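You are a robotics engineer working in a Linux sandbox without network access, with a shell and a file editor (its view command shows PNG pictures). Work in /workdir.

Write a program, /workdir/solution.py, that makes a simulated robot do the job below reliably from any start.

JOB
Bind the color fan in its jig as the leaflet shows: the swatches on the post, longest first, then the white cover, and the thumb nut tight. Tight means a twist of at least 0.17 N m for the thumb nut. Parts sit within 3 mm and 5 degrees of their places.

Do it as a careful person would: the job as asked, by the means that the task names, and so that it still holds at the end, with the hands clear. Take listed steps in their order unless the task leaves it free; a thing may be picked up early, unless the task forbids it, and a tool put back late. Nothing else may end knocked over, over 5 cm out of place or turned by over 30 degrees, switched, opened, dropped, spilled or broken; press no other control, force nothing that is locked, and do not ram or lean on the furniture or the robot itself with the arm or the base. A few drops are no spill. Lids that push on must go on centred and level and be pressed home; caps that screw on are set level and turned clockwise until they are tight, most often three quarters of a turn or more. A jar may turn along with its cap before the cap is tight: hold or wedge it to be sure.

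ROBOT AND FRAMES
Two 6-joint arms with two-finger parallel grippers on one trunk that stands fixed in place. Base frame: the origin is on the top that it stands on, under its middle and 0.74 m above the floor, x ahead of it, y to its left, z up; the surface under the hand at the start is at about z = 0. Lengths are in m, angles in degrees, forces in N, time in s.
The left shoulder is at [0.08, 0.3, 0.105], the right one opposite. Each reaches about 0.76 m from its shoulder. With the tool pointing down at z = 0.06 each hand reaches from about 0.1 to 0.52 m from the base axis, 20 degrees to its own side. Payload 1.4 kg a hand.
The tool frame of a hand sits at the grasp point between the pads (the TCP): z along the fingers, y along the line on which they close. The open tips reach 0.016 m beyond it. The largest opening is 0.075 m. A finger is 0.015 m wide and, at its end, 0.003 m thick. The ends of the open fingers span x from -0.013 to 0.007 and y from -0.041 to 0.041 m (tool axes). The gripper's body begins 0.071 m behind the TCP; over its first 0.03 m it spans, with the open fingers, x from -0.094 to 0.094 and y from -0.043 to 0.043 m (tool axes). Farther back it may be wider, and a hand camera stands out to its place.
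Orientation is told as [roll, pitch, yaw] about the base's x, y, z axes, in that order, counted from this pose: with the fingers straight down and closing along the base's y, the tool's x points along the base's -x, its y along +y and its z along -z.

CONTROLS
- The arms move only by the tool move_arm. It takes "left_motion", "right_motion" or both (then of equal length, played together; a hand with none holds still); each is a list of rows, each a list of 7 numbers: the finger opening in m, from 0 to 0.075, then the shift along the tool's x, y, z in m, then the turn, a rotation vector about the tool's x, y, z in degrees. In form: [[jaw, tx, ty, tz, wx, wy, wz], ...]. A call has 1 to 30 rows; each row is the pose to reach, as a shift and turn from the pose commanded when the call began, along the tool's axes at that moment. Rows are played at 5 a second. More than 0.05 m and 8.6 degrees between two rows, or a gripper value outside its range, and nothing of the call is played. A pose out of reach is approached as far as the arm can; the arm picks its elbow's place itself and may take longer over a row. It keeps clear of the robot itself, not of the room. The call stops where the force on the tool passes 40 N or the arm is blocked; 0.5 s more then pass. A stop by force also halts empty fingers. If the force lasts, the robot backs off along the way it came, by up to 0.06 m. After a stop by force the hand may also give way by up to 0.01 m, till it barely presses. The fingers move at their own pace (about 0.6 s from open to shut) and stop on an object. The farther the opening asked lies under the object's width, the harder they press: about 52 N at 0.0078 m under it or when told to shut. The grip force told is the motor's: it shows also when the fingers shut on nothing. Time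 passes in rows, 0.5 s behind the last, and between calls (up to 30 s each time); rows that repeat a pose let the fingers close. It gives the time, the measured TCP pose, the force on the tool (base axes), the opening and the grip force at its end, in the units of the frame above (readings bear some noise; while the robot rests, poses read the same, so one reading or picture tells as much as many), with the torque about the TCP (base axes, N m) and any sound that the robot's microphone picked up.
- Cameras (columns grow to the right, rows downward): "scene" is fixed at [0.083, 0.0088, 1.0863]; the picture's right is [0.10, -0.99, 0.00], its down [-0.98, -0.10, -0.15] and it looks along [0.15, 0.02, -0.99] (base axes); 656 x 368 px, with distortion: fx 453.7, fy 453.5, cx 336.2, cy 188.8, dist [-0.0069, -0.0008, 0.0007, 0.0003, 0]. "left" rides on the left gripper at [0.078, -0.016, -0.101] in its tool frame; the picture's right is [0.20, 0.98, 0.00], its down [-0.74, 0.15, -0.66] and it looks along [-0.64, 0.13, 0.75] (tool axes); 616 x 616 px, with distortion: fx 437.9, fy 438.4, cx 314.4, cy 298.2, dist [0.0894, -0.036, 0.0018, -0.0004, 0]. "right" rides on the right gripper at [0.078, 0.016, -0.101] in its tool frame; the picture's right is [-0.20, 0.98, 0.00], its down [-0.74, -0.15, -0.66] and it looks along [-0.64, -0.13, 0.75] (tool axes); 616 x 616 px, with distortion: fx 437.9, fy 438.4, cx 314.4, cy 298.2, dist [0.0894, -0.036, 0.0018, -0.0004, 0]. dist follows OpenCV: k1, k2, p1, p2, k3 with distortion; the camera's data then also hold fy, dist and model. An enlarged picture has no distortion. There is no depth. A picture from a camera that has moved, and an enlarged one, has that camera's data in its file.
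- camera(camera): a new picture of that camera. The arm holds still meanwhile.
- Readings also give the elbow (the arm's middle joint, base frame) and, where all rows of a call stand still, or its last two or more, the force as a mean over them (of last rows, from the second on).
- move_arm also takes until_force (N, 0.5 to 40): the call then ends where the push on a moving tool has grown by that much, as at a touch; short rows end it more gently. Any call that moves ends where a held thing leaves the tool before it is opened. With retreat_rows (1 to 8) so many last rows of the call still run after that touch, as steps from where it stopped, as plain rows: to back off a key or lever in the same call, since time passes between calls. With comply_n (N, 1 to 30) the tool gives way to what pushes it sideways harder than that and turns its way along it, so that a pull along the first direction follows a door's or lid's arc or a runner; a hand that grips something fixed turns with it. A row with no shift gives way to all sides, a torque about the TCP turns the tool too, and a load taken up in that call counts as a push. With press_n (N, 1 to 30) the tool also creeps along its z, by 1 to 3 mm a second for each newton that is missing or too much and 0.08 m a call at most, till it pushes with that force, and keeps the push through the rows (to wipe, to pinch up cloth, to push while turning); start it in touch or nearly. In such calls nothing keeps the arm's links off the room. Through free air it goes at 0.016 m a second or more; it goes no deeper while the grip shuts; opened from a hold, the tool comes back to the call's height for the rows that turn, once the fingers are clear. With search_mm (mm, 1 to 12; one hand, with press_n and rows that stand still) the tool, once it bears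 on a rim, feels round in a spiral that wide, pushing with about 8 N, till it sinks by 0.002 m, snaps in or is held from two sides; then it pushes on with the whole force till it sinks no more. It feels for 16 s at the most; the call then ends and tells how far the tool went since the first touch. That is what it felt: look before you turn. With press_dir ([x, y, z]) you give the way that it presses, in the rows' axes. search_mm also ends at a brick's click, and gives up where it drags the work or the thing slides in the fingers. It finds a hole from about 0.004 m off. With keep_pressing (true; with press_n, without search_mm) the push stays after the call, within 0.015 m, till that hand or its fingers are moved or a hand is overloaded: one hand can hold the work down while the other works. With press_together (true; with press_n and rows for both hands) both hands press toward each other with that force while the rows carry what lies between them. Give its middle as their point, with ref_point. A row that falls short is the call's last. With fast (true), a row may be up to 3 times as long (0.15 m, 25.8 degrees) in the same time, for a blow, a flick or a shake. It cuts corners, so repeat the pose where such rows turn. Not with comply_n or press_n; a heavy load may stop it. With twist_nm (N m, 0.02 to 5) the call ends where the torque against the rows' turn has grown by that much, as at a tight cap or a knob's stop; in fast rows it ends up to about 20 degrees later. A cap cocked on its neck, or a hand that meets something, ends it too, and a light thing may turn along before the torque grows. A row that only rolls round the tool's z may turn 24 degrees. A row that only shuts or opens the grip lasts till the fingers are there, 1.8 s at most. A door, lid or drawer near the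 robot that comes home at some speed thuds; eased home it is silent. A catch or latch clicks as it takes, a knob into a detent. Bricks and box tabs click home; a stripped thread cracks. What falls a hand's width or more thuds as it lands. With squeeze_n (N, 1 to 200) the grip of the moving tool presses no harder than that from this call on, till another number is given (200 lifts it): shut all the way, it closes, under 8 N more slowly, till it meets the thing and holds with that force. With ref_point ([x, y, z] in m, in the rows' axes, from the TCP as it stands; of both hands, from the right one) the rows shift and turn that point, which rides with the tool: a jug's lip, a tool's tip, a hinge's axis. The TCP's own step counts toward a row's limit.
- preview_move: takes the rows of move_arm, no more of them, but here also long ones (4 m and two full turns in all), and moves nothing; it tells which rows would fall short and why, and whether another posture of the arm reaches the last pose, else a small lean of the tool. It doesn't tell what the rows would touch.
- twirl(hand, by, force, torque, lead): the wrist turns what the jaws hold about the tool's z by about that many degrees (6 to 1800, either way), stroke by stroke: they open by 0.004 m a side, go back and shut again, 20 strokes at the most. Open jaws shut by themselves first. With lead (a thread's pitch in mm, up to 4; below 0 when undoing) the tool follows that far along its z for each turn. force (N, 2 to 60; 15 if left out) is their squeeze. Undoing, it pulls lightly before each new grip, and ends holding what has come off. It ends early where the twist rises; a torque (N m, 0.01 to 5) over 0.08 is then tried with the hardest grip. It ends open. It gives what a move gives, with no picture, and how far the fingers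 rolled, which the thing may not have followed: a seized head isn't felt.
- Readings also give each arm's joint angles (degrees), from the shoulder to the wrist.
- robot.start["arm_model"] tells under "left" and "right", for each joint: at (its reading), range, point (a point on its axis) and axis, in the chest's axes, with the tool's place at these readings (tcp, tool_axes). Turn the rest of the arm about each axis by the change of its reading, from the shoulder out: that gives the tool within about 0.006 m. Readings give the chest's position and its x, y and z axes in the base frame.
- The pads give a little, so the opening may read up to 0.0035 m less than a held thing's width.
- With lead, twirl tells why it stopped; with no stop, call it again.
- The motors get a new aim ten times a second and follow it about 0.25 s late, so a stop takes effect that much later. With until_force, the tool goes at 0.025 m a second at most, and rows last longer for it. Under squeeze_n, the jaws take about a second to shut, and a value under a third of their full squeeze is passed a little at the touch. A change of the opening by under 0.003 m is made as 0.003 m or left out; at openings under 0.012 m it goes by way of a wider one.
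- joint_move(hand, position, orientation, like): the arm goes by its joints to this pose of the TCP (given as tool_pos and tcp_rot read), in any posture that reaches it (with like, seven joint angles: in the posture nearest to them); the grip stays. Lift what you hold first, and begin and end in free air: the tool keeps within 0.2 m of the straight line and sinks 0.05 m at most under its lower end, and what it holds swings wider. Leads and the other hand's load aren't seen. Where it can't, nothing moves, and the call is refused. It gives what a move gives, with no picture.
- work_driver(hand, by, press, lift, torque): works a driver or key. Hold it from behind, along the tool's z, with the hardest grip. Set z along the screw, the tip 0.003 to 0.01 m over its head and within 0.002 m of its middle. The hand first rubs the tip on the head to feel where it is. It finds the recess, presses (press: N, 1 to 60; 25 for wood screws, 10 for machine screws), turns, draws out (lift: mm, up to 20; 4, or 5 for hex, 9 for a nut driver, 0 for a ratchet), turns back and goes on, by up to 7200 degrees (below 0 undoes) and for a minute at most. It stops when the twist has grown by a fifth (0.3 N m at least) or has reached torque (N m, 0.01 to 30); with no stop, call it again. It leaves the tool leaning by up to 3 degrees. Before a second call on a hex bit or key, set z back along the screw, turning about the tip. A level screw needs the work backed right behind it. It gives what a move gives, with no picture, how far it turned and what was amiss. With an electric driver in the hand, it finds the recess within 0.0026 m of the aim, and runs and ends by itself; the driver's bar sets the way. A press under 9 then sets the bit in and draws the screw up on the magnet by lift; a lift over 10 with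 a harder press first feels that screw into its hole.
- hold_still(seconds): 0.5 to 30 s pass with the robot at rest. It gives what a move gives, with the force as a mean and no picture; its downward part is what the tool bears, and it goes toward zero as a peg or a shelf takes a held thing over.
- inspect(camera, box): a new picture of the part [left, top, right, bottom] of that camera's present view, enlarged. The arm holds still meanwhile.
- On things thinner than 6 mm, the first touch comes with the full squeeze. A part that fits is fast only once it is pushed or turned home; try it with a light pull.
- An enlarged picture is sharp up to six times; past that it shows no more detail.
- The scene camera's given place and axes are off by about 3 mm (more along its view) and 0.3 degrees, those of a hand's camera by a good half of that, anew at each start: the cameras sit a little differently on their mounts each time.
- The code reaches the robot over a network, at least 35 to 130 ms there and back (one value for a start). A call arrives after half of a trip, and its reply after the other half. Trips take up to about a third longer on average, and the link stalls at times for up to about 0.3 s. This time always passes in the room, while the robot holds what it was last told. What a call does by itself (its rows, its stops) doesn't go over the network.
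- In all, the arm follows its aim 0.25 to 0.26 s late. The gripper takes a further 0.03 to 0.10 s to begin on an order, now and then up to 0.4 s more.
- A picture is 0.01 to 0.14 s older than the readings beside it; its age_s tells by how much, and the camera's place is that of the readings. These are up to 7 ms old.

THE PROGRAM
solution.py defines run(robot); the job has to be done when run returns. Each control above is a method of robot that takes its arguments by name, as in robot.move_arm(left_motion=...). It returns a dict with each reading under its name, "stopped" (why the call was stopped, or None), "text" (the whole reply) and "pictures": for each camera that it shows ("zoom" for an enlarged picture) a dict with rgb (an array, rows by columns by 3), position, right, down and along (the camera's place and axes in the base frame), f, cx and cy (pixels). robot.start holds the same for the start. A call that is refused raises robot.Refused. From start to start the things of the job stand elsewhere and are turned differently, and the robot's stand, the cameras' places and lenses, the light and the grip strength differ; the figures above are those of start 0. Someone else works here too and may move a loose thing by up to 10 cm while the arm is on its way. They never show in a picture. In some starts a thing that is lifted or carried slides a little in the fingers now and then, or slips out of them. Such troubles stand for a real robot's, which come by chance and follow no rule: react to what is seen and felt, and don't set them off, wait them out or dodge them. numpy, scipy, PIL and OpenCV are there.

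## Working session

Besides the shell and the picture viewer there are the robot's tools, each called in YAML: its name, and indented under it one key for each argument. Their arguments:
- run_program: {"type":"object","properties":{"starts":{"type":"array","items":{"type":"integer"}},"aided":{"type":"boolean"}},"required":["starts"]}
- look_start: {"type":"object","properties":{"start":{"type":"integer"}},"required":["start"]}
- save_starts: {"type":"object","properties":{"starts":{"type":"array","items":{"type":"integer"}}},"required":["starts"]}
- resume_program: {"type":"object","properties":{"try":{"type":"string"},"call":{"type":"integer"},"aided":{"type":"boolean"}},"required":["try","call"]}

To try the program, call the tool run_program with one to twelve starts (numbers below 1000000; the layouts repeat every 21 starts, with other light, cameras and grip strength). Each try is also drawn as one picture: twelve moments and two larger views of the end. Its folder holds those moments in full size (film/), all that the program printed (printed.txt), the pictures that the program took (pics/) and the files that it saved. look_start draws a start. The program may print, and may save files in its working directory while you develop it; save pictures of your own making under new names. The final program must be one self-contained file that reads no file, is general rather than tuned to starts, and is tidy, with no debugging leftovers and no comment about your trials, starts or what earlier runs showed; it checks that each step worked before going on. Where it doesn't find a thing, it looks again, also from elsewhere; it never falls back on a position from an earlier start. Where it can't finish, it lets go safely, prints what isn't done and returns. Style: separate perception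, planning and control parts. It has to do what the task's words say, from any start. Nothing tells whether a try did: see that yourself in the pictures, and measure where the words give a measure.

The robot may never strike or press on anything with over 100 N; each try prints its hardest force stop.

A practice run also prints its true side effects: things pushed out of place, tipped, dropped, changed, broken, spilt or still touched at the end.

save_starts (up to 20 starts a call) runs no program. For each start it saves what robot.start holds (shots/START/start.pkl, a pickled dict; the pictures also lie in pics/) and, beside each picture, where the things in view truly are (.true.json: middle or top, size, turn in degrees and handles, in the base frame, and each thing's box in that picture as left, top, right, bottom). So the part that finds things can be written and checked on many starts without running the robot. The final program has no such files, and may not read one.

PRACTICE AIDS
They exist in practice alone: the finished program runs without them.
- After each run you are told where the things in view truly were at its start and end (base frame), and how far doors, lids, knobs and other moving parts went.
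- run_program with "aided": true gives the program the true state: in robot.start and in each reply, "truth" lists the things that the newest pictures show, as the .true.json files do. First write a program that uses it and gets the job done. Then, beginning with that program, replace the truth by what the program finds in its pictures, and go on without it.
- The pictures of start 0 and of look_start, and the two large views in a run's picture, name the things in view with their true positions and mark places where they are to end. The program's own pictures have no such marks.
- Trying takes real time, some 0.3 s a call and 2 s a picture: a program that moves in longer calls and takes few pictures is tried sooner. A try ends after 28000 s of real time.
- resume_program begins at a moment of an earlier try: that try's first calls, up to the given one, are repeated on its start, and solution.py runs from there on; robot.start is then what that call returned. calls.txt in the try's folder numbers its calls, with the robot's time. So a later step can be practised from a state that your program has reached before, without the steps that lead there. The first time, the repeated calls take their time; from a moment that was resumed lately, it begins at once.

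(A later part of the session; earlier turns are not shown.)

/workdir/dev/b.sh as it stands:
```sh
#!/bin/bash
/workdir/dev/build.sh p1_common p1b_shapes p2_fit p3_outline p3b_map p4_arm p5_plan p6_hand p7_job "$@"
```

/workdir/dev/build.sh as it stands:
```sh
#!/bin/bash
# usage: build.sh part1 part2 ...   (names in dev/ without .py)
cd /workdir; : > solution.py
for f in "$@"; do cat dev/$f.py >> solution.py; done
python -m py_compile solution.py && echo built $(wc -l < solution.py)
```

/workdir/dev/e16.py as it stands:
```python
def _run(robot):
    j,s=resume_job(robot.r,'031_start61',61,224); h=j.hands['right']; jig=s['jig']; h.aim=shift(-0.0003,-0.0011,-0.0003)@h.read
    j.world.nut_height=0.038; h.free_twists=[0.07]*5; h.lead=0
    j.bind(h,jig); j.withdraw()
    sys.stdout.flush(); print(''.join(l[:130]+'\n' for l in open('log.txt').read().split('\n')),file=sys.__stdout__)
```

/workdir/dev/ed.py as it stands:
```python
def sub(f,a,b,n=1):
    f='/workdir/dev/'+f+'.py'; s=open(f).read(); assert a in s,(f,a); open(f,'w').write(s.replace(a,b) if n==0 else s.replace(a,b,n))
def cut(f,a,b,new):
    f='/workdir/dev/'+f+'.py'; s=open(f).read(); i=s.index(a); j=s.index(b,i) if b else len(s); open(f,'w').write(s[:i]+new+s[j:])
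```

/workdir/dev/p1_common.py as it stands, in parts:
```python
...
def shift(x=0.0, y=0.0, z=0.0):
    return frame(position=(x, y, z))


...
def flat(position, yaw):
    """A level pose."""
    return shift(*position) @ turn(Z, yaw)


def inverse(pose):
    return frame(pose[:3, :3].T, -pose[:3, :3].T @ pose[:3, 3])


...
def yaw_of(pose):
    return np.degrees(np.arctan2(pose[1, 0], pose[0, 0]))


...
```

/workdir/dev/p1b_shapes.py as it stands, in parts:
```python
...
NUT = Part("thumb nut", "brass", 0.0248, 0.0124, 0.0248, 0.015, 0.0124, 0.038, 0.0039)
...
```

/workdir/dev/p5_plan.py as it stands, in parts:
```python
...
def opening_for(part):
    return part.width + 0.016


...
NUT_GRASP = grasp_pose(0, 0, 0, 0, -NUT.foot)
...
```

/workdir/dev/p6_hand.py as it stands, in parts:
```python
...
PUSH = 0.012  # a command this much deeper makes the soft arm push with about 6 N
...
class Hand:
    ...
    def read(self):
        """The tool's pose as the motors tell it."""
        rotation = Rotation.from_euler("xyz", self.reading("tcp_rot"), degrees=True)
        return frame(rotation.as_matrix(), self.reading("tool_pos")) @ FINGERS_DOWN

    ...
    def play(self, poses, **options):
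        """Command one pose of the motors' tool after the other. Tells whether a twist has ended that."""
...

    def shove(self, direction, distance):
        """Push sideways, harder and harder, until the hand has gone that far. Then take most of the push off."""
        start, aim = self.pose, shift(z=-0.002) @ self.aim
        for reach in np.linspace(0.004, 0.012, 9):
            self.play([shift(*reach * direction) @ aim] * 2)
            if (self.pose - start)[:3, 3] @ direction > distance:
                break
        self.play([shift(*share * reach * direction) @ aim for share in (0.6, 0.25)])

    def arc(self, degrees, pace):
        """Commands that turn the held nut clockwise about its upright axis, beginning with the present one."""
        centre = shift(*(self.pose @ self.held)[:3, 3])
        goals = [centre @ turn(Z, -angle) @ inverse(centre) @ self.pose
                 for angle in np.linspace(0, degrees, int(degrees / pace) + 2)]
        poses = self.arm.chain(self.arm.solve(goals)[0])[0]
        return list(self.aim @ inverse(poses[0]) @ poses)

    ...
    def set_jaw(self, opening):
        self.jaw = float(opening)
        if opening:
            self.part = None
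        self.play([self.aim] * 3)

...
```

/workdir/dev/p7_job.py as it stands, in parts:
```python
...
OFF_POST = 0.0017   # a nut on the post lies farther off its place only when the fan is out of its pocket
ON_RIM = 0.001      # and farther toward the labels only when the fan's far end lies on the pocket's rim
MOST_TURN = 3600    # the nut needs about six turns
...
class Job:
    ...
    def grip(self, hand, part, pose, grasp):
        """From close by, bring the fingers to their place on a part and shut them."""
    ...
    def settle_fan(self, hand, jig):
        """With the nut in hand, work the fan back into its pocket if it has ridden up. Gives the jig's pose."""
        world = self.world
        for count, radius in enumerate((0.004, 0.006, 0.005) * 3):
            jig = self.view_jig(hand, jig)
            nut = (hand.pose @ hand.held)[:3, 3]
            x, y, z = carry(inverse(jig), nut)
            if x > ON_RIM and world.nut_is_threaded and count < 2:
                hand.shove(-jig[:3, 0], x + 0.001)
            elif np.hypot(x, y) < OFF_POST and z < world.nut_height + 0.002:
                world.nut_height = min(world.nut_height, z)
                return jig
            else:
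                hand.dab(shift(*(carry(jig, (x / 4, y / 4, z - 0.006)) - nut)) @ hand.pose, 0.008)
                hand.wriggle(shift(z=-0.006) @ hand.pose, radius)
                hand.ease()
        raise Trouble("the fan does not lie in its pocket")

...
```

resume_program:
  try: "031_start61"
  call: 332
  aided: true

```text
start 61: the program ran to its end; ended at 508 s after 25 calls; force stops 0; side effects: none; picture: runs/042_start61/film.png
truly, at the start (base frame, m): red swatch middle [0.342, -0.428, 0.014], turned -71.0 degrees; orange swatch middle [0.311, 0.122, 0.014], turned -96.0 degrees; yellow swatch middle [0.176, 0.136, 0.014], turned -96.0 degrees; green swatch middle [0.406, -0.406, 0.014], turned -71.0 degrees; blue swatch middle [0.244, 0.129, 0.014], turned -96.0 degrees; fan front cover middle [0.277, -0.449, 0.014], turned -71.0 degrees; thumb nut middle [0.25, -0.157, 0.008], turned -53.0 degrees; drying rest middle [0.342, -0.428, 0.006], turned -71.0 degrees; fan back cover middle [0.318, -0.15, 0.028], turned -90.0 degrees; drying rest middle [0.244, 0.129, 0.006], turned -96.0 degrees; fan leaflet middle [0.589, -0.076, 0.133], turned -76.0 degrees
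truly, at the end (base frame, m): red swatch middle [0.318, -0.143, 0.016], turned -90.0 degrees; orange swatch middle [0.318, -0.136, 0.02], turned -90.0 degrees; yellow swatch middle [0.318, -0.129, 0.024], turned -90.0 degrees; green swatch middle [0.318, -0.122, 0.028], turned -90.0 degrees; blue swatch middle [0.318, -0.114, 0.032], turned -90.0 degrees; fan front cover middle [0.318, -0.107, 0.036], turned -90.0 degrees; thumb nut middle [0.318, -0.075, 0.045], turned 82.0 degrees; fan back cover middle [0.318, -0.15, 0.028], turned -90.0 degrees; drying rest middle [0.244, 0.129, 0.006], turned -96.0 degrees; fan leaflet middle [0.589, -0.076, 0.133], turned -76.0 degrees; drying rest middle [0.342, -0.427, 0.006], turned -71.0 degrees
, ('thumb nut', [0.318, -0.076, 0.046], 1), ('fan back ', [0.318, -0.151, 0.03], 1)]
reach 0.006 [  0.02  -0.16  37.90 |  0.54 -1.50 -44.46] lag [-0.1 -2.4  2.2] [-0.6, -2.2, 0.6]
 #6 post [  0.17   0.11  37.83 |  0.55 -1.58 -44.51] lag [-0.1 -2.4  2.2] held [ 0.7  0.1 19.2] jig [-1.3 -0.9 -0.3] | p2 0.84 br 12/12 ho 14/24 si 28/28 | p2 1.00 en 34/
   TRUTH [('red swatc', [0.318, -0.144, 0.018], 2), ('thumb nut', [0.318, -0.075, 0.046], 2), ('fan back ', [0.318, -0.151, 0.031], 2)]
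reach 0.008 [ -0.11   0.09  37.81 |  0.58 -1.71 -44.51] lag [-0.1 -4.1  2.2] [-0.6, -2.7, -0.1]
 #8 post [ -0.08   0.11  37.86 |  0.61 -1.76 -44.52] lag [-0.1 -4.1  2.2] held [ 0.7  0.1 19.2] jig [-1.4 -0.9 -0.3] | p3 0.86 br 12/12 ho 15/24 si 28/28 | p3 1.00 en 34/
   TRUTH [('red swatc', [0.318, -0.144, 0.019], 2), ('thumb nut', [0.318, -0.075, 0.046], 2), ('fan back ', [0.318, -0.15, 0.031], 2)]
reach 0.01 [ -1.57   0.11  37.80 |  0.72 -2.17 -44.54] lag [-0.1 -4.5  2.2] [-0.4, -2.1, 0.8]
 #10 post [ -1.25   0.12  37.95 |  0.76 -2.13 -44.52] lag [-0.1 -4.5  2.2] held [ 0.7  0.1 19.2] jig [-1.7 -1.  -0.5] | p4 0.89 br 12/12 ho 17/24 si 28/28 | p4 1.00 en 33
   TRUTH [('red swatc', [0.318, -0.143, 0.019], 2), ('thumb nut', [0.318, -0.074, 0.046], 2), ('fan back ', [0.318, -0.149, 0.031], 2)]
reach 0.012 [ -1.74   0.02  37.92 |  0.85 -2.18 -44.52] lag [-0.2 -6.   2.2] [-0.5, -3.9, -0.5]
 #12 post [ -1.67   0.09  37.99 |  0.88 -2.25 -44.51] lag [-0.2 -6.   2.2] held [ 0.7  0.1 19.2] jig [-1.8 -1.1 -0.6] | p5 0.84 br 12/12 ho 14/24 si 28/28 | p5 1.00 en 33
   TRUTH [('red swatc', [0.318, -0.142, 0.019], 2), ('thumb nut', [0.318, -0.073, 0.046], 2), ('fan back ', [0.318, -0.149, 0.032], 2)]
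 #14 post [ -1.44  -0.02  37.95 |  1.01 -1.59 -44.29] lag [0.8 1.1 2.3] held [ 0.7  0.1 19.2] jig [-0.1  0.2 -0.3] | p6 0.86 br 12/12 ho 16/24 si 28/29 | p6 1.00 en 33/33
   TRUTH [('red swatc', [0.318, -0.142, 0.019], 2), ('thumb nut', [0.318, -0.074, 0.046], 2), ('fan back ', [0.318, -0.149, 0.031], 2)]
 SEATED True thumb nut [ -0.72   0.45  -0.67 | -0.03 -0.16  0.11] p7 0.96 br 18/18 ho 22/24 si 61/63 t=508
   TRUTH [('red swatc', [0.318, -0.143, 0.016], 0), ('thumb nut', [0.318, -0.075, 0.045], 0), ('fan back ', [0.318, -0.15, 0.028], 0)]


 SEATED True thumb nut [ -0.72   0.45  -0.67 | -0.03 -0.16  0.11] p7 0.96 br 18/18 ho 22/24 si 61/63 t=508
   TRUTH [('red swatc', [0.318, -0.143, 0.016], 0), ('thumb nut', [0.318, -0.075, 0.045], 0), ('fan back ', [0.318, -0.15, 0.028], 0)]
real time 32
```

```bash
cd /workdir; grep -H "SEATED .* thumb" runs/0{22,23,26,31,37,39,40,41,42}_*/log.txt | sed 's/runs\///; s/\/log.txt://' | cut -c1-100; grep -H "SEATED .* white\|SEATED .* front" runs/031_*/log.txt | sed 's/runs\///; s/\/log.txt://' | cut -c1-100; grep " post \|screw\|STRAIN" runs/031_start61/log.txt | tail -42 | cut -c1-110
```

```text
022_start11 SEATED True thumb nut [ -0.25   0.19   0.03 | -0.16 -0.43  0.01] p136 0.93 br 19/19 en 3
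022_start12 SEATED True thumb nut [ -0.04   0.11  -0.10 | -0.28 -0.58 -0.00] p122 0.95 br 19/19 en 3
022_start15 SEATED True thumb nut [ -0.22   0.27  -1.14 |  0.15 -0.82 -0.00] p108 0.96 br 18/18 en 3
022_start16 SEATED True thumb nut [ -0.40   0.18  -0.85 |  0.36 -0.87 -0.03] p96 0.93 br 19/19 en 35
022_start2 SEATED True thumb nut [ -0.22   0.21  -0.59 | -0.19 -0.72 -0.01] p102 0.93 br 19/19 en 36
022_start4 SEATED True thumb nut [ -0.15   0.14  -0.76 |  0.13 -0.28  0.00] p103 0.89 br 18/18 en 34
022_start6 SEATED True thumb nut [ -0.08   0.21  -0.89 |  0.05 -0.09  0.00] p115 0.94 br 19/19 en 36
022_start8 SEATED True thumb nut [ -0.28   0.34  -0.41 | -0.07 -0.82 -0.00] p113 0.92 br 19/19 en 36
022_start9 SEATED True thumb nut [ -0.11   0.13  -0.92 |  0.01 -0.60  0.00] p114 0.92 br 19/19 en 34
023_start1 SEATED True thumb nut [  1.38   0.32  -1.61 | -0.08  1.92  0.01] p150 0.82 br 18/18 en 26
023_start11 SEATED True thumb nut [  0.40  -0.44   0.32 |  0.38  0.64 -0.00] p109 0.88 br 18/18 en 3
023_start18 SEATED True thumb nut [  0.38  -0.45   0.26 |  0.36  0.83 -0.00] p101 0.93 br 18/18 en 3
023_start8 SEATED True thumb nut [ -0.27  -0.32  -0.71 |  0.42 -0.22  0.00] p104 0.92 br 18/18 en 35
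026_start10 SEATED True thumb nut [ -0.50   0.33  -0.56 |  0.19 -0.46  0.30] p115 0.93 br 19/19 ho 2
026_start13 SEATED True thumb nut [ -0.32   0.28  -0.98 | -0.17 -0.44 -0.12] p117 0.94 br 18/18 ho 2
026_start14 SEATED True thumb nut [ -0.36  -0.15  -0.36 | -0.07 -0.12 -0.04] p116 0.91 br 19/19 ho 1
026_start21 SEATED True thumb nut [  0.26   0.43  -0.46 | -0.03 -0.28  0.02] p114 0.93 br 19/19 ho 1
026_start22 SEATED True thumb nut [ -0.09   0.30  -0.49 | -0.02 -0.32  0.15] p110 0.94 br 19/19 ho 2
026_start23 SEATED True thumb nut [ -0.46   0.29  -0.53 |  0.07 -0.26 -0.03] p125 0.95 br 18/18 ho 2
026_start24 SEATED True thumb nut [  0.02  -0.56  -1.15 |  0.46 -0.32  0.04] p120 0.91 br 19/19 ho 1
026_start25 SEATED True thumb nut [  0.01   0.24  -0.86 |  0.17 -0.04 -0.16] p130 0.86 br 18/18 ho 1
026_start40 SEATED True thumb nut [ -0.72   0.20  -1.16 |  0.21 -0.54 -0.05] p124 0.92 br 19/19 ho 1
026_start5 SEATED True thumb nut [ -0.53   0.47  -0.42 |  0.21 -0.25 -0.12] p129 0.95 br 18/18 ho 23
026_start7 SEATED True thumb nut [ -0.45   0.10  -0.94 |  0.47 -0.43  0.03] p113 0.94 br 19/19 ho 21
031_start42 SEATED True thumb nut [ -0.26   0.21  -0.72 |  0.07 -0.30 -0.07] p119 0.91 br 18/18 ho 1
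031_start43 SEATED True thumb nut [  0.14   0.33  -0.65 |  0.08 -0.29  0.00] p118 0.89 br 18/18 ho 1
031_start44 SEATED True thumb nut [  0.31   0.26  -0.40 |  0.01 -0.20  0.22] p120 0.91 br 18/18 ho 2
031_start45 SEATED True thumb nut [  0.21   0.49  -0.29 | -0.09 -0.19  0.03] p115 0.94 br 18/18 ho 2
031_start48 SEATED True thumb nut [  0.16   0.40  -0.78 |  0.30 -0.43 -0.09] p117 0.91 br 19/19 ho 1
031_start50 SEATED True thumb nut [ -0.80  -0.52  -1.28 |  0.18 -0.58  0.07] p120 0.90 br 18/18 ho 2
031_start54 SEATED True thumb nut [ -0.58   0.26  -0.35 | -0.09 -0.38 -0.24] p110 0.92 br 18/18 ho 2
031_start56 SEATED True thumb nut [  0.31  -0.10  -0.36 |  0.16 -0.18  0.07] p112 0.89 br 18/18 ho 1
031_start59 SEATED True thumb nut [ -0.46   0.11  -0.96 |  0.07 -0.52  0.01] p118 0.93 br 19/19 ho 2
031_start61 SEATED True thumb nut [  1.37   0.40  -0.47 |  0.35 -0.94 -0.11] p108 0.92 br 18/18 ho 1
037_start108 SEATED True thumb nut [ -0.49   0.41  -0.88 |  0.21 -0.51 -0.27] p147 0.95 br 18/18 ho 
037_start122 SEATED True thumb nut [ -0.41  -0.07  -0.85 |  0.23 -0.34  0.00] p124 0.83 br 17/17 ho 
037_start139 SEATED True thumb nut [  0.11  -0.12  -0.66 | -0.15 -0.35  0.18] p136 0.88 br 18/18 ho 
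037_start140 SEATED True thumb nut [  0.22  -0.45  -0.62 |  0.11 -0.44 -0.07] p132 0.87 br 18/18 ho 
037_start47 SEATED True thumb nut [ -0.46   0.41  -1.03 |  0.22 -0.44  0.08] p138 0.95 br 18/18 ho 2
037_start50 SEATED True thumb nut [ -0.19  -0.22  -1.42 |  0.20 -0.22  0.02] p118 0.91 br 18/18 ho 2
037_start52 SEATED True thumb nut [ -0.33  -0.03  -0.70 |  0.20 -0.17  0.10] p117 0.90 br 18/18 ho 1
037_start72 SEATED True thumb nut [ -0.03   0.57  -1.00 |  0.13 -0.17 -0.06] p138 0.95 br 19/19 ho 2
037_start79 SEATED True thumb nut [  0.04   0.05  -0.79 |  0.35 -0.42  0.21] p146 0.92 br 19/19 ho 2
037_start84 SEATED True thumb nut [  0.11  -0.21  -0.75 | -0.10 -0.61 -0.20] p139 0.94 br 18/18 ho 2
037_start93 SEATED True thumb nut [ -0.28   0.31  -0.66 |  0.14 -0.38 -0.21] p150 0.94 br 18/18 ho 2
039_start61 SEATED True thumb nut [  0.17   0.36  -0.60 |  0.14 -0.16  0.15] p4 0.94 br 18/18 ho 22/
040_start61 SEATED False thumb nut [  1.28   0.37  -0.29 | -0.04 -1.33  0.21] p5 0.90 br 19/19 ho 18
041_start61 SEATED True thumb nut [  0.72   0.38  -0.36 |  0.19 -1.07 -0.16] p4 0.93 br 18/18 ho 22/
042_start61 SEATED True thumb nut [ -0.72   0.45  -0.67 | -0.03 -0.16  0.11] p7 0.96 br 18/18 ho 22/
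031_start42 SEATED True white cover [  0.51  -0.20   0.51 |  0.24 -0.12  0.14] p72 0.93 en 37/42 ho 
031_start43 SEATED True white cover [  0.18   0.37   0.66 | -0.02  0.12 -0.07] p71 0.93 en 25/25 ho 
031_start44 SEATED True white cover [  0.11   0.18   0.55 | -0.05 -0.05  0.04] p76 0.94 en 42/42 ho 
031_start45 SEATED True white cover [  0.41   0.43   0.47 |  0.03 -0.17 -0.14] p66 0.94 en 38/42 ho 
031_start48 SEATED True white cover [  0.36   0.60   1.04 | -0.83  0.45 -0.12] p68 0.98 en 42/42 ho 
031_start50 SEATED True white cover [  0.45   0.67   0.80 | -0.15 -0.46 -0.31] p73 0.94 en 42/42 ho 
031_start52 SEATED True white cover [  0.95  -0.28   0.43 |  0.57 -0.00  0.04] p74 0.92 en 39/42 ho 
031_start54 SEATED True white cover [  0.28   0.55   0.60 | -0.01 -0.26 -0.34] p68 0.86 en 31/42 ho 
031_start56 SEATED True white cover [  0.02   0.73   0.58 |  0.01 -0.11 -0.29] p66 0.96 en 42/42 ho 
031_start59 SEATED True white cover [  0.66   0.34   0.31 |  0.31 -0.58 -0.17] p69 0.93 en 35/42 ho 
031_start61 SEATED True white cover [ -0.33   0.12   0.79 | -0.42  0.27 -0.33] p64 0.94 en 41/42 ho 
 #105 post [ -0.51   0.88  51.47 |  0.06  0.27  0.26] lag [0.7 0.2 3.7] held [-29.4   0.2  33.6] jig [-1.1 -1.
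 #128 post [  4.34   6.07  77.42 |  0.01 -0.01  0.20] lag [0. 0. 0.] held [34.7 -0.1 19.3] jig [-0.8 -3.4 -1.9
 #130 post [ -1.36  -1.00  59.15 |  0.75  0.19 -0.01] lag [-0.3  1.7  1.4] held [34.7 -0.1 19.3] jig [-1.2 -3.
 #132 post [ -1.27  -1.06  51.12 |  0.60 -0.05 -0.10] lag [-0.6  2.1  2.7] held [34.7 -0.1 19.3] jig [-0.8 -3.
 #134 post [ -1.99  -0.89  46.49 |  0.13  0.91  0.15] lag [-0.6  3.5  8.4] held [34.7 -0.1 19.3] jig [-0.7 -2.
 #156 post [ -1.15  -0.02  76.86 |  0.79  0.30  0.20] lag [0. 0. 0.] held [-35.1  -0.1  19.7] jig [-0.9 -0.8 -
 #158 post [  0.89  -1.06  58.41 |  0.27  0.48  0.16] lag [-0.3 -1.1  1.1] held [-35.1  -0.1  19.7] jig [-0.6 
 #160 post [  0.27  -0.07  51.65 |  0.08  0.39  0.16] lag [-0.4 -0.8  1.9] held [-35.1  -0.1  19.7] jig [-0.8 
 #185 post [  3.64   2.84  72.64 |  0.57 -0.32  0.05] lag [0. 0. 0.] held [43.3 -0.1 24.9] jig [-0.9 -3.8 -1.5
 #187 post [ -0.28   1.03  59.14 |  0.79 -0.01 -0.06] lag [1.3 0.4 1.6] held [43.3 -0.1 24.9] jig [-1.  -3.5 -
 #189 post [ -0.50  -0.19  49.67 |  0.15 -0.09 -0.16] lag [1.3 0.9 1.4] held [43.3 -0.1 24.9] jig [-1.  -3.1 -
 #192 post [ -3.12   0.78  46.79 |  0.24  2.40 -0.05] lag [2.5 3.4 5.8] held [43.6 -0.  23.5] jig [-0.8 -2.8 -
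 #219 post [  0.88   1.37  72.13 |  0.49  0.50 -45.03] lag [0. 0. 0.] held [ 0.7  0.1 19.2] jig [ 0.6  0.1 -0.
 #221 post [  0.30   0.49  57.20 |  0.26 -0.10 -44.57] lag [0.3 0.  0. ] held [ 0.7  0.1 19.2] jig [ 0.4  0.  
 #223 post [ -0.77  -1.03  49.85 | -0.18  0.15 -44.39] lag [-0.9  1.1 -0.3] held [ 0.7  0.1 19.2] jig [ 0.1 -0
 #227 post [ -0.15  -0.26  44.40 |  1.47 -0.28 -44.33] lag [-0.8  0.9  0.1] held [ 1.2  0.  19.7] jig [ 0.4  0
 #232 screw 180 met False free [0.08]
 #238 post [  0.41   0.53  44.21 |  1.68 -0.81 -145.17] lag [-0.4  1.1  0.4] held [ 1.1  0.1 16.8] jig [-0.3 -
 #243 screw 180 met False free [0.05]
 #246 post [  0.00   0.71  42.80 |  1.20 -0.26 -145.21] lag [0.2 0.9 1.3] held [ 0.5  0.  19.3] jig [-0.4 -0.3
 #251 screw 180 met False free [0.07]
 #254 post [ -0.41   0.56  41.43 |  0.94 -0.22 -144.99] lag [-0.3  2.   1.2] held [ 1.3  0.  20.4] jig [-0.3 -
 #259 screw 180 met False free [0.08]
 #262 post [  0.23   0.63  41.20 |  1.32 -0.33 -144.99] lag [-0.3  1.2  1.8] held [ 0.7  0.  21.1] jig [-0.6 -
 #267 screw 180 met False free [0.05]
 #270 post [  0.27   0.53  41.10 |  1.08 -0.52 -144.60] lag [-0.1  0.8  1.1] held [ 0.4  0.  20.5] jig [-0.5 -
 #275 screw 180 met False free [0.04]
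 #278 post [  0.54  -0.21  40.70 |  1.04 -0.03 -144.95] lag [-0.8  0.6 -0.6] held [ 0.8  0.  19.4] jig [-0.3 -
 #283 screw 180 met False free [-0.02]
 #288 post [  0.79   0.37  39.84 |  1.49 -0.90 -144.78] lag [-0.2  1.3  1.6] held [ 1.1  0.  19.6] jig [ 0.  -
 #293 screw 180 met False free [0.05]
 #296 post [  1.04  -0.13  39.61 |  0.92  0.04 -144.75] lag [-0.6  1.3  0.7] held [ 0.6  0.  18.6] jig [-0.6 -
 #301 screw 180 met False free [0.06]
 #304 post [  0.98   0.03  39.00 |  0.94 -0.04 -144.98] lag [-0.3  0.7 -0.1] held [-0.3  0.  18.5] jig [-0.6 -
 #309 screw 180 met False free [0.11]
 #312 post [  1.23  -0.43  38.61 |  0.99  0.08 -144.90] lag [-0.5  0.2 -0.4] held [-0.8  0.  18.5] jig [-0.8 -
 #317 screw 180 met False free [0.07]
 #320 post [  0.51   0.09  37.77 |  0.95 -0.08 -144.64] lag [-0.3  1.6  1.3] held [ 0.4  0.  21. ] jig [-0.5 -
 #324 screw 180 met True free [0.07]
 #329 post [  1.81   0.13  37.64 |  1.42 -0.06 -145.00] lag [ 0.4  2.3 -0.3] held [ 0.6  0.  19.4] jig [-0.4 -
 #333 post [  1.27  -0.19  37.54 |  1.76  0.45 -144.57] lag [0.3 1.1 0.3] held [ 0.6  0.  19.4] jig [ 0.1 -0.1
 #345 STRAIN 0.33 free [0.08, 0.05, 0.07, 0.08, 0.05, 0.04, -0.02, 0.05, 0.06, 0.11, 0.07]
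```

```bash
cd /workdir; python - <<'E'
exec(open('/workdir/dev/ed.py').read())
cut('p6_hand','    def shove(self, direction, distance):','    def arc(self, degrees, pace):','''    def shove(self, direction):
        """Push sideways for a moment, and take most of the push off again."""
        aim = shift(z=-0.002) @ self.aim
        self.play([shift(*share * PUSH * direction) @ aim for share in (0.3, 0.5, 0.7, 0.85, 1, 1, 1, 1, 0.6, 0.25)])

''')
sub('p7_job','''                hand.shove(-jig[:3, 0], x + 0.001)
''','''                hand.shove(-jig[:3, 0])
                hand.set_jaw(opening_for(NUT))  # so that the far end can drop
                self.grip(hand, NUT, flat(nut, yaw_of(hand.pose @ inverse(NUT_GRASP))), NUT_GRASP)
''')
sub('p7_job','ON_RIM = 0.001      #','ON_RIM = 0.0007     #')
E
sed -i "s/j.bind(h,jig); j.withdraw()/exec('try: j.bind(h,jig)\\\\nexcept Trouble: j.persist(functools.partial(j.try_part,NUT),lambda:NUT in j.world.stack,3)',dict(globals(),j=j,h=h,jig=jig)); j.withdraw()/" dev/e16.py; cat dev/e16.py; grep -n "NUT_GRASP\|def flat" dev/p*.py | head; dev/b.sh dbg trace e16
```

```text
def _run(robot):
    j,s=resume_job(robot.r,'031_start61',61,224); h=j.hands['right']; jig=s['jig']; h.aim=shift(-0.0003,-0.0011,-0.0003)@h.read
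    j.world.nut_height=0.038; h.free_twists=[0.07]*5; h.lead=0
    exec('try: j.bind(h,jig)\nexcept Trouble: j.persist(functools.partial(j.try_part,NUT),lambda:NUT in j.world.stack,3)',dict(globals(),j=j,h=h,jig=jig)); j.withdraw()
    sys.stdout.flush(); print(''.join(l[:130]+'\n' for l in open('log.txt').read().split('\n')),file=sys.__stdout__)
dev/p1_common.py:38:def flat(position, yaw):
dev/p5_plan.py:87:NUT_GRASP = grasp_pose(0, 0, 0, 0, -NUT.foot)
dev/p5_plan.py:182:                start = self.world.jig @ turn(Z, first) @ NUT_GRASP
dev/p5_plan.py:319:        tools = np.array([self.world.jig @ flat(NUT.seat * Z, heading) @ NUT_GRASP for heading in headings])
dev/p7_job.py:260:            tip = tip @ turn(Z, self.planner.nut_stroke(hand.side)[0] + yaw_of(NUT_GRASP @ hand.held))
dev/p7_job.py:332:                self.grip(hand, NUT, flat(nut, yaw_of(hand.pose @ inverse(NUT_GRASP))), NUT_GRASP)
dev/p7_job.py:356:            self.grip(hand, NUT, nut, NUT_GRASP)
built 2295
```

resume_program:
  try: "031_start61"
  call: 332

```text
start 61: the program ran to its end; ended at 535 s after 30 calls; force stops 0; side effects: none; picture: runs/043_start61/film.png
truly, at the start (base frame, m): red swatch middle [0.342, -0.428, 0.014], turned -71.0 degrees; orange swatch middle [0.311, 0.122, 0.014], turned -96.0 degrees; yellow swatch middle [0.176, 0.136, 0.014], turned -96.0 degrees; green swatch middle [0.406, -0.406, 0.014], turned -71.0 degrees; blue swatch middle [0.244, 0.129, 0.014], turned -96.0 degrees; fan front cover middle [0.277, -0.449, 0.014], turned -71.0 degrees; thumb nut middle [0.25, -0.157, 0.008], turned -53.0 degrees; drying rest middle [0.342, -0.428, 0.006], turned -71.0 degrees; fan back cover middle [0.318, -0.15, 0.028], turned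 -90.0 degrees; drying rest middle [0.244, 0.129, 0.006], turned -96.0 degrees; fan leaflet middle [0.589, -0.076, 0.133], turned -76.0 degrees
truly, at the end (base frame, m): red swatch middle [0.318, -0.143, 0.016], turned -90.0 degrees; orange swatch middle [0.318, -0.136, 0.02], turned -90.0 degrees; yellow swatch middle [0.318, -0.129, 0.024], turned -90.0 degrees; green swatch middle [0.318, -0.122, 0.028], turned -90.0 degrees; blue swatch middle [0.318, -0.115, 0.032], turned -90.0 degrees; fan front cover middle [0.318, -0.108, 0.036], turned -90.0 degrees; thumb nut middle [0.318, -0.075, 0.045], turned 55.0 degrees; drying rest middle [0.342, -0.427, 0.006], turned -71.0 degrees; drying rest middle [0.244, 0.129, 0.006], turned -96.0 degrees
TIGHTEN at 0 [  1.30  -0.13  38.04 |  0.69 -1.03 -44.25] lag [0.3 1.1 0.3]
 #2 post [  1.31  -0.19  37.77 |  0.68 -1.14 -44.20] lag [ 0.6  1.1 -0.1] held [ 0.7  0.1 19.2] jig [ 0.1  0.1 -0.4] | p0 0.86 br 
 #3 SHOVED [ -1.30   0.35  37.91 |  1.05 -1.48 -44.33] lag [1.1 0.8 2.1]
 follow (319 -78 37.0 y125.4 l0.3) tips [ 1.7 -0.2  3.3] p1 0.84 br 18/18 ho 10/24 si 60/63
 gripped z 37.0
 #7 post [ -0.53   0.33  37.05 |  0.22  0.03 -144.63] lag [0.6 0.7 1.4] held [ 1.6  0.  19.3] jig [ 0.1  0.2 -0.4] | p2 0.94 br 13
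 #11 screw 180 met True free [0.07]
 follow (318 -79 37.0 y125.0 l0.4) tips [ 1.3 -0.4  4.4] p3 0.92 br 18/18 ho 18/24 si 61/63
 gripped z 37.4
 #14 post [ -0.35   0.20  37.32 |  0.05  0.05 -144.98] lag [ 0.4  0.2 -0.4] held [ 1.3  0.  20.4] jig [-0.1  0.1 -0.4] | p4 0.86 b
 #25 STRAIN 0.37 free [0.07, 0.07, 0.07, 0.07, 0.07]
 SEATED True thumb nut [ -0.01   0.55  -0.40 |  0.35 -0.31 -0.16] p5 0.94 br 18/18 ho 21/24 si 60/63 t=526


 #25 STRAIN 0.37 free [0.07, 0.07, 0.07, 0.07, 0.07]
 SEATED True thumb nut [ -0.01   0.55  -0.40 |  0.35 -0.31 -0.16] p5 0.94 br 18/18 ho 21/24 si 60/63 t=526
real time 65
```

```bash
cd /workdir; mkdir -p dev/bak43; cp dev/p*.py dev/bak43/; dev/b.sh dbg trace; df -h /workdir | tail -1
```

```text
built 2289
/dev/vda        252G  6.5G   75G   8% /
```

run_program:
  starts: [129,61,200,201,202,203,204,205,206,207,208,210]

```text
start 129: the program ran to its end; ended at 832 s after 525 calls; force stops 0; side effects: none; picture: runs/044_start129/film.png
truly, at the start (base frame, m): red swatch middle [0.368, -0.379, 0.014], turned -115.0 degrees; orange swatch middle [0.288, 0.171, 0.014], turned -82.0 degrees; yellow swatch middle [0.153, 0.152, 0.014], turned -82.0 degrees; green swatch middle [0.43, -0.408, 0.014], turned -115.0 degrees; blue swatch middle [0.221, 0.162, 0.014], turned -82.0 degrees; fan front cover middle [0.307, -0.35, 0.014], turned -115.0 degrees; thumb nut middle [0.117, -0.472, 0.008], turned -3.0 degrees; drying rest middle [0.368, -0.379, 0.006], turned -115.0 degrees; drying rest middle [0.221, 0.162, 0.006], turned -82.0 degrees; fan back cover middle [0.268, -0.1, 0.028], turned -90.0 degrees; fan leaflet middle [0.548, 0.012, 0.133], turned -77.0 degrees
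truly, at the end (base frame, m): red swatch middle [0.268, -0.094, 0.016], turned -90.0 degrees; orange swatch middle [0.268, -0.087, 0.02], turned -90.0 degrees; yellow swatch middle [0.268, -0.08, 0.024], turned -90.0 degrees; green swatch middle [0.268, -0.073, 0.028], turned -90.0 degrees; blue swatch middle [0.268, -0.066, 0.032], turned -90.0 degrees; fan front cover middle [0.268, -0.059, 0.036], turned -90.0 degrees; thumb nut middle [0.268, -0.025, 0.045], turned 123.0 degrees; drying rest middle [0.368, -0.379, 0.006], turned -115.0 degrees; drying rest middle [0.221, 0.162, 0.006], turned -82.0 degrees
 SEATED True thumb nut [  0.25   0.56  -0.35 | -0.24 -0.40 -0.05] p177 0.93 br 18/18 ho 21/24 si 59/63 t=822
The fan is bound and its nut is tight.
real time 1220

start 61: the program ran to its end; ended at 525 s after 351 calls; force stops 0; side effects: none; picture: runs/044_start61/film.png
truly, at the start (base frame, m): red swatch middle [0.342, -0.428, 0.014], turned -71.0 degrees; orange swatch middle [0.311, 0.122, 0.014], turned -96.0 degrees; yellow swatch middle [0.176, 0.136, 0.014], turned -96.0 degrees; green swatch middle [0.406, -0.406, 0.014], turned -71.0 degrees; blue swatch middle [0.244, 0.129, 0.014], turned -96.0 degrees; fan front cover middle [0.277, -0.449, 0.014], turned -71.0 degrees; thumb nut middle [0.25, -0.157, 0.008], turned -53.0 degrees; drying rest middle [0.342, -0.428, 0.006], turned -71.0 degrees; fan back cover middle [0.318, -0.15, 0.028], turned -90.0 degrees; drying rest middle [0.244, 0.129, 0.006], turned -96.0 degrees; fan leaflet middle [0.589, -0.076, 0.133], turned -76.0 degrees
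truly, at the end (base frame, m): red swatch middle [0.318, -0.144, 0.016], turned -90.0 degrees; orange swatch middle [0.318, -0.137, 0.02], turned -90.0 degrees; yellow swatch middle [0.318, -0.129, 0.024], turned -90.0 degrees; green swatch middle [0.318, -0.123, 0.028], turned -90.0 degrees; blue swatch middle [0.318, -0.116, 0.032], turned -90.0 degrees; fan front cover middle [0.318, -0.108, 0.036], turned -90.0 degrees; thumb nut middle [0.318, -0.075, 0.045], turned 57.0 degrees; drying rest middle [0.342, -0.427, 0.006], turned -71.0 degrees; drying rest middle [0.244, 0.129, 0.006], turned -96.0 degrees
 SEATED True thumb nut [  0.31   0.41  -0.42 |  0.15 -0.29  0.18] p110 0.92 br 18/18 ho 21/24 si 58/63 t=516
The fan is bound and its nut is tight.
real time 922

start 200: the program ran to its end; ended at 544 s after 392 calls; force stops 0; side effects: none; picture: runs/044_start200/film.png
truly, at the start (base frame, m): red swatch middle [0.578, -0.51, 0.014], turned -77.0 degrees; orange swatch middle [0.299, -0.032, 0.014], turned -69.0 degrees; yellow swatch middle [0.172, -0.081, 0.014], turned -69.0 degrees; green swatch middle [0.644, -0.495, 0.014], turned -77.0 degrees; blue swatch middle [0.236, -0.057, 0.014], turned -69.0 degrees; fan front cover middle [0.511, -0.525, 0.014], turned -77.0 degrees; thumb nut middle [0.429, -0.07, 0.008], turned -70.0 degrees; drying rest middle [0.236, -0.057, 0.006], turned -69.0 degrees; drying rest middle [0.578, -0.51, 0.006], turned -77.0 degrees; fan leaflet middle [0.665, -0.05, 0.133], turned -34.0 degrees
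truly, at the end (base frame, m): red swatch middle [0.467, -0.229, 0.016], turned -45.0 degrees; orange swatch middle [0.462, -0.225, 0.02], turned -45.0 degrees; yellow swatch middle [0.457, -0.219, 0.024], turned -45.0 degrees; green swatch middle [0.452, -0.214, 0.028], turned -45.0 degrees; blue swatch middle [0.447, -0.209, 0.032], turned -45.0 degrees; fan front cover middle [0.442, -0.204, 0.036], turned -45.0 degrees; thumb nut middle [0.419, -0.181, 0.045], turned -118.0 degrees
 SEATED True thumb nut [ -0.80   0.09  -0.74 |  0.04 -0.21  0.20] p126 0.95 br 18/18 ho 23/24 si 59/63 t=534
The fan is bound and its nut is tight.
real time 1011

start 201: the program ran to its end; ended at 564 s after 399 calls; force stops 0; side effects: none; picture: runs/044_start201/film.png
truly, at the start (base frame, m): red swatch middle [0.247, -0.358, 0.014], turned -81.0 degrees; orange swatch middle [0.324, 0.136, 0.014], turned -82.0 degrees; yellow swatch middle [0.189, 0.117, 0.014], turned -82.0 degrees; green swatch middle [0.314, -0.348, 0.014], turned -81.0 degrees; blue swatch middle [0.256, 0.127, 0.014], turned -82.0 degrees; fan front cover middle [0.18, -0.368, 0.014], turned -81.0 degrees; thumb nut middle [0.386, 0.018, 0.008], turned -57.0 degrees; drying rest middle [0.247, -0.358, 0.006], turned -81.0 degrees; fan leaflet middle [0.563, -0.118, 0.133], turned -89.0 degrees; drying rest middle [0.256, 0.127, 0.006], turned -82.0 degrees; fan back cover middle [0.268, -0.1, 0.028], turned -90.0 degrees
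truly, at the end (base frame, m): red swatch middle [0.268, -0.093, 0.016], turned -90.0 degrees; orange swatch middle [0.268, -0.086, 0.02], turned -90.0 degrees; yellow swatch middle [0.268, -0.079, 0.024], turned -90.0 degrees; green swatch middle [0.268, -0.072, 0.028], turned -90.0 degrees; blue swatch middle [0.268, -0.065, 0.032], turned -90.0 degrees; fan front cover middle [0.268, -0.058, 0.036], turned -90.0 degrees; thumb nut middle [0.268, -0.025, 0.045], turned -95.0 degrees; drying rest middle [0.247, -0.358, 0.006], turned -81.0 degrees; drying rest middle [0.256, 0.127, 0.006], turned -82.0 degrees
 SEATED True thumb nut [ -0.22   0.29  -0.52 | -0.16 -0.43 -0.08] p129 0.92 br 18/18 ho 19/24 si 60/63 t=556
The fan is bound and its nut is tight.
real time 1077

start 202: the program ran to its end; ended at 593 s after 367 calls; force stops 0; side effects: none; picture: runs/044_start202/film.png
truly, at the start (base frame, m): red swatch middle [0.337, -0.355, 0.014], turned -103.0 degrees; orange swatch middle [0.344, 0.159, 0.014], turned -99.0 degrees; yellow swatch middle [0.209, 0.179, 0.014], turned -99.0 degrees; green swatch middle [0.404, -0.37, 0.014], turned -103.0 degrees; blue swatch middle [0.277, 0.169, 0.014], turned -99.0 degrees; fan front cover middle [0.271, -0.34, 0.014], turned -103.0 degrees; thumb nut middle [0.423, -0.241, 0.008], turned -114.0 degrees; drying rest middle [0.337, -0.355, 0.006], turned -103.0 degrees; drying rest middle [0.277, 0.169, 0.006], turned -99.0 degrees; fan back cover middle [0.318, -0.1, 0.028], turned -90.0 degrees; fan leaflet middle [0.602, -0.148, 0.133], turned -77.0 degrees
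truly, at the end (base frame, m): red swatch middle [0.318, -0.093, 0.016], turned -90.0 degrees; orange swatch middle [0.318, -0.086, 0.02], turned -90.0 degrees; yellow swatch middle [0.318, -0.079, 0.024], turned -90.0 degrees; green swatch middle [0.318, -0.072, 0.028], turned -90.0 degrees; blue swatch middle [0.318, -0.065, 0.032], turned -90.0 degrees; fan front cover middle [0.318, -0.058, 0.036], turned -90.0 degrees; thumb nut middle [0.318, -0.025, 0.045], turned 1.0 degrees; drying rest middle [0.337, -0.355, 0.006], turned -103.0 degrees; drying rest middle [0.277, 0.169, 0.006], turned -99.0 degrees; fan back cover middle [0.318, -0.1, 0.028], turned -90.0 degrees
 SEATED True thumb nut [ -0.52   0.37  -0.70 |  0.08 -0.33  0.05] p108 0.93 br 19/19 ho 20/24 si 60/63 t=583
The fan is bound and its nut is tight.
real time 1008

start 203: the program ran to its end; ended at 533 s after 366 calls; force stops 0; side effects: none; picture: runs/044_start203/film.png
truly, at the start (base frame, m): red swatch middle [0.349, -0.381, 0.014], turned -108.0 degrees; orange swatch middle [0.414, 0.091, 0.014], turned -120.0 degrees; yellow swatch middle [0.297, 0.159, 0.014], turned -120.0 degrees; green swatch middle [0.413, -0.402, 0.014], turned -108.0 degrees; blue swatch middle [0.355, 0.125, 0.014], turned -120.0 degrees; fan front cover middle [0.284, -0.36, 0.014], turned -108.0 degrees; thumb nut middle [0.165, -0.204, 0.008], turned -27.0 degrees; drying rest middle [0.349, -0.381, 0.006], turned -108.0 degrees; drying rest middle [0.355, 0.125, 0.006], turned -120.0 degrees; fan back cover middle [0.318, -0.1, 0.028], turned -90.0 degrees; fan leaflet middle [0.608, -0.126, 0.133], turned -93.0 degrees
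truly, at the end (base frame, m): red swatch middle [0.318, -0.093, 0.016], turned -90.0 degrees; orange swatch middle [0.318, -0.086, 0.02], turned -90.0 degrees; yellow swatch middle [0.318, -0.079, 0.024], turned -90.0 degrees; green swatch middle [0.318, -0.072, 0.028], turned -90.0 degrees; blue swatch middle [0.318, -0.065, 0.032], turned -90.0 degrees; fan front cover middle [0.318, -0.058, 0.036], turned -90.0 degrees; thumb nut middle [0.318, -0.025, 0.045], turned 94.0 degrees; drying rest middle [0.349, -0.381, 0.006], turned -108.0 degrees
 SEATED True thumb nut [ -0.16   0.06  -0.71 | -0.18 -0.30  0.26] p116 0.96 br 18/18 ho 22/24 si 61/63 t=523
The fan is bound and its nut is tight.
real time 960

start 204: the program ran to its end; ended at 562 s after 383 calls; force stops 0; side effects: none; picture: runs/044_start204/film.png
truly, at the start (base frame, m): red swatch middle [0.24, -0.419, 0.014], turned -96.0 degrees; orange swatch middle [0.311, 0.089, 0.014], turned -85.0 degrees; yellow swatch middle [0.176, 0.078, 0.014], turned -85.0 degrees; green swatch middle [0.308, -0.426, 0.014], turned -96.0 degrees; blue swatch middle [0.243, 0.084, 0.014], turned -85.0 degrees; fan front cover middle [0.172, -0.413, 0.014], turned -96.0 degrees; thumb nut middle [0.42, -0.126, 0.008], turned -72.0 degrees; drying rest middle [0.24, -0.419, 0.006], turned -96.0 degrees; drying rest middle [0.243, 0.084, 0.006], turned -85.0 degrees; fan back cover middle [0.318, -0.15, 0.028], turned -90.0 degrees
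truly, at the end (base frame, m): red swatch middle [0.318, -0.143, 0.016], turned -90.0 degrees; orange swatch middle [0.318, -0.137, 0.02], turned -90.0 degrees; yellow swatch middle [0.318, -0.13, 0.024], turned -90.0 degrees; green swatch middle [0.318, -0.123, 0.028], turned -90.0 degrees; blue swatch middle [0.318, -0.116, 0.032], turned -90.0 degrees; fan front cover middle [0.318, -0.109, 0.036], turned -90.0 degrees; thumb nut middle [0.318, -0.075, 0.045], turned -61.0 degrees; drying rest middle [0.24, -0.419, 0.006], turned -96.0 degrees; fan back cover middle [0.318, -0.15, 0.028], turned -90.0 degrees
 SEATED True thumb nut [  0.27   0.20  -0.52 |  0.24 -0.28 -0.02] p123 0.90 br 19/19 ho 15/24 si 61/63 t=552
The fan is bound and its nut is tight.
real time 955

start 205: the program ran to its end; ended at 605 s after 406 calls; force stops 0; side effects: none; picture: runs/044_start205/film.png
truly, at the start (base frame, m): red swatch middle [0.251, -0.411, 0.014], turned -102.0 degrees; orange swatch middle [0.452, 0.134, 0.014], turned -85.0 degrees; yellow swatch middle [0.317, 0.121, 0.014], turned -85.0 degrees; green swatch middle [0.317, -0.425, 0.014], turned -102.0 degrees; blue swatch middle [0.385, 0.128, 0.014], turned -85.0 degrees; fan front cover middle [0.184, -0.396, 0.014], turned -102.0 degrees; thumb nut middle [0.175, -0.147, 0.008], turned -32.0 degrees; drying rest middle [0.251, -0.411, 0.006], turned -102.0 degrees; drying rest middle [0.385, 0.128, 0.006], turned -85.0 degrees; fan back cover middle [0.268, -0.15, 0.028], turned -90.0 degrees; fan leaflet middle [0.496, -0.189, 0.133], turned -94.0 degrees
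truly, at the end (base frame, m): red swatch middle [0.268, -0.143, 0.016], turned -90.0 degrees; orange swatch middle [0.268, -0.137, 0.02], turned -90.0 degrees; yellow swatch middle [0.268, -0.129, 0.024], turned -90.0 degrees; green swatch middle [0.268, -0.122, 0.028], turned -90.0 degrees; blue swatch middle [0.268, -0.115, 0.032], turned -90.0 degrees; fan front cover middle [0.268, -0.108, 0.036], turned -90.0 degrees; thumb nut middle [0.268, -0.075, 0.045], turned 24.0 degrees; drying rest middle [0.251, -0.411, 0.006], turned -102.0 degrees; fan back cover middle [0.268, -0.15, 0.028], turned -90.0 degrees
 SEATED True thumb nut [  0.02  -0.04  -1.07 |  0.18 -0.80  0.12] p128 0.92 br 18/18 ho 18/24 si 61/63 t=595
The fan is bound and its nut is tight.
real time 1054

start 206: the program ran to its end; ended at 564 s after 378 calls; force stops 0; side effects: none; picture: runs/044_start206/film.png
truly, at the start (base frame, m): red swatch middle [0.323, -0.363, 0.014], turned -84.0 degrees; orange swatch middle [0.465, 0.118, 0.014], turned -123.0 degrees; yellow swatch middle [0.35, 0.191, 0.014], turned -123.0 degrees; green swatch middle [0.39, -0.355, 0.014], turned -84.0 degrees; blue swatch middle [0.407, 0.154, 0.014], turned -123.0 degrees; fan front cover middle [0.255, -0.37, 0.014], turned -84.0 degrees; thumb nut middle [0.393, -0.246, 0.008], turned -73.0 degrees; drying rest middle [0.323, -0.363, 0.006], turned -84.0 degrees; drying rest middle [0.407, 0.154, 0.006], turned -123.0 degrees; fan leaflet middle [0.571, -0.214, 0.133], turned -82.0 degrees; fan back cover middle [0.318, -0.1, 0.028], turned -90.0 degrees
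truly, at the end (base frame, m): red swatch middle [0.318, -0.093, 0.016], turned -90.0 degrees; orange swatch middle [0.318, -0.086, 0.02], turned -90.0 degrees; yellow swatch middle [0.318, -0.079, 0.024], turned -90.0 degrees; green swatch middle [0.318, -0.072, 0.028], turned -90.0 degrees; blue swatch middle [0.318, -0.065, 0.032], turned -90.0 degrees; fan front cover middle [0.318, -0.058, 0.036], turned -90.0 degrees; thumb nut middle [0.318, -0.025, 0.045], turned -23.0 degrees; drying rest middle [0.323, -0.363, 0.006], turned -84.0 degrees
 SEATED True thumb nut [  0.08   0.17  -0.62 |  0.21 -0.33 -0.05] p120 0.91 br 18/18 ho 18/24 si 60/63 t=555
The fan is bound and its nut is tight.
real time 1022

start 207: the program ran to its end; ended at 592 s after 406 calls; force stops 0; side effects: none; picture: runs/044_start207/film.png
truly, at the start (base frame, m): red swatch middle [0.657, -0.455, 0.014], turned -36.0 degrees; orange swatch middle [0.23, -0.04, 0.014], turned -26.0 degrees; yellow swatch middle [0.169, -0.162, 0.014], turned -26.0 degrees; green swatch middle [0.697, -0.4, 0.014], turned -36.0 degrees; blue swatch middle [0.199, -0.101, 0.014], turned -26.0 degrees; fan front cover middle [0.617, -0.51, 0.014], turned -36.0 degrees; thumb nut middle [0.315, -0.159, 0.008], turned 64.0 degrees; fan leaflet middle [0.662, -0.058, 0.133], turned -59.0 degrees
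truly, at the end (base frame, m): red swatch middle [0.467, -0.229, 0.016], turned -45.0 degrees; orange swatch middle [0.463, -0.225, 0.02], turned -45.0 degrees; yellow swatch middle [0.458, -0.219, 0.024], turned -45.0 degrees; green swatch middle [0.453, -0.214, 0.028], turned -45.0 degrees; blue swatch middle [0.448, -0.209, 0.032], turned -45.0 degrees; fan front cover middle [0.443, -0.205, 0.036], turned -45.0 degrees; thumb nut middle [0.419, -0.181, 0.045], turned 121.0 degrees; drying rest middle [0.199, -0.101, 0.006], turned -26.0 degrees
 SEATED True thumb nut [ -0.25   0.25  -0.53 | -0.21 -0.16  0.28] p122 0.92 br 18/18 ho 22/24 si 57/63 t=582
The fan is bound and its nut is tight.
real time 1083

start 208: the program ran to its end; ended at 557 s after 392 calls; force stops 0; side effects: none; picture: runs/044_start208/film.png
truly, at the start (base frame, m): red swatch middle [0.342, -0.428, 0.014], turned -71.0 degrees; orange swatch middle [0.311, 0.122, 0.014], turned -96.0 degrees; yellow swatch middle [0.176, 0.136, 0.014], turned -96.0 degrees; green swatch middle [0.406, -0.406, 0.014], turned -71.0 degrees; blue swatch middle [0.244, 0.129, 0.014], turned -96.0 degrees; fan front cover middle [0.277, -0.449, 0.014], turned -71.0 degrees; thumb nut middle [0.25, -0.157, 0.008], turned -53.0 degrees; drying rest middle [0.342, -0.428, 0.006], turned -71.0 degrees; fan back cover middle [0.318, -0.15, 0.028], turned -90.0 degrees; drying rest middle [0.244, 0.129, 0.006], turned -96.0 degrees; fan leaflet middle [0.589, -0.076, 0.133], turned -76.0 degrees
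truly, at the end (base frame, m): red swatch middle [0.318, -0.143, 0.016], turned -90.0 degrees; orange swatch middle [0.318, -0.136, 0.02], turned -90.0 degrees; yellow swatch middle [0.318, -0.129, 0.024], turned -90.0 degrees; green swatch middle [0.318, -0.122, 0.028], turned -90.0 degrees; blue swatch middle [0.318, -0.115, 0.032], turned -90.0 degrees; fan front cover middle [0.318, -0.108, 0.036], turned -90.0 degrees; thumb nut middle [0.318, -0.075, 0.045], turned -107.0 degrees; drying rest middle [0.342, -0.428, 0.006], turned -71.0 degrees; drying rest middle [0.244, 0.129, 0.006], turned -96.0 degrees
 SEATED True thumb nut [ -0.09   0.38  -0.59 |  0.23 -0.34  0.19] p129 0.90 br 18/18 ho 20/24 si 56/63 t=547
The fan is bound and its nut is tight.
real time 1066

start 210: the program ran to its end; ended at 590 s after 404 calls; force stops 0; side effects: none; picture: runs/044_start210/film.png
truly, at the start (base frame, m): red swatch middle [0.441, -0.379, 0.014], turned -95.0 degrees; orange swatch middle [0.342, 0.127, 0.014], turned -81.0 degrees; yellow swatch middle [0.207, 0.106, 0.014], turned -81.0 degrees; green swatch middle [0.509, -0.385, 0.014], turned -95.0 degrees; blue swatch middle [0.274, 0.116, 0.014], turned -81.0 degrees; fan front cover middle [0.374, -0.373, 0.014], turned -95.0 degrees; thumb nut middle [0.456, -0.057, 0.008], turned 171.0 degrees; drying rest middle [0.441, -0.379, 0.006], turned -95.0 degrees; fan back cover middle [0.318, -0.1, 0.028], turned -90.0 degrees; drying rest middle [0.274, 0.116, 0.006], turned -81.0 degrees; fan leaflet middle [0.602, -0.032, 0.133], turned -93.0 degrees
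truly, at the end (base frame, m): red swatch middle [0.318, -0.093, 0.016], turned -90.0 degrees; orange swatch middle [0.318, -0.086, 0.02], turned -90.0 degrees; yellow swatch middle [0.318, -0.079, 0.024], turned -90.0 degrees; green swatch middle [0.318, -0.072, 0.028], turned -90.0 degrees; blue swatch middle [0.318, -0.065, 0.032], turned -90.0 degrees; fan front cover middle [0.318, -0.058, 0.036], turned -90.0 degrees; thumb nut middle [0.318, -0.025, 0.045], turned -9.0 degrees; drying rest middle [0.441, -0.379, 0.006], turned -95.0 degrees; drying rest middle [0.274, 0.116, 0.006], turned -81.0 degrees
 SEATED True thumb nut [ -0.30   0.13  -1.21 |  0.11 -0.56  0.07] p132 0.88 br 18/18 ho 15/24 si 59/63 t=580
The fan is bound and its nut is tight.
real time 1124
```

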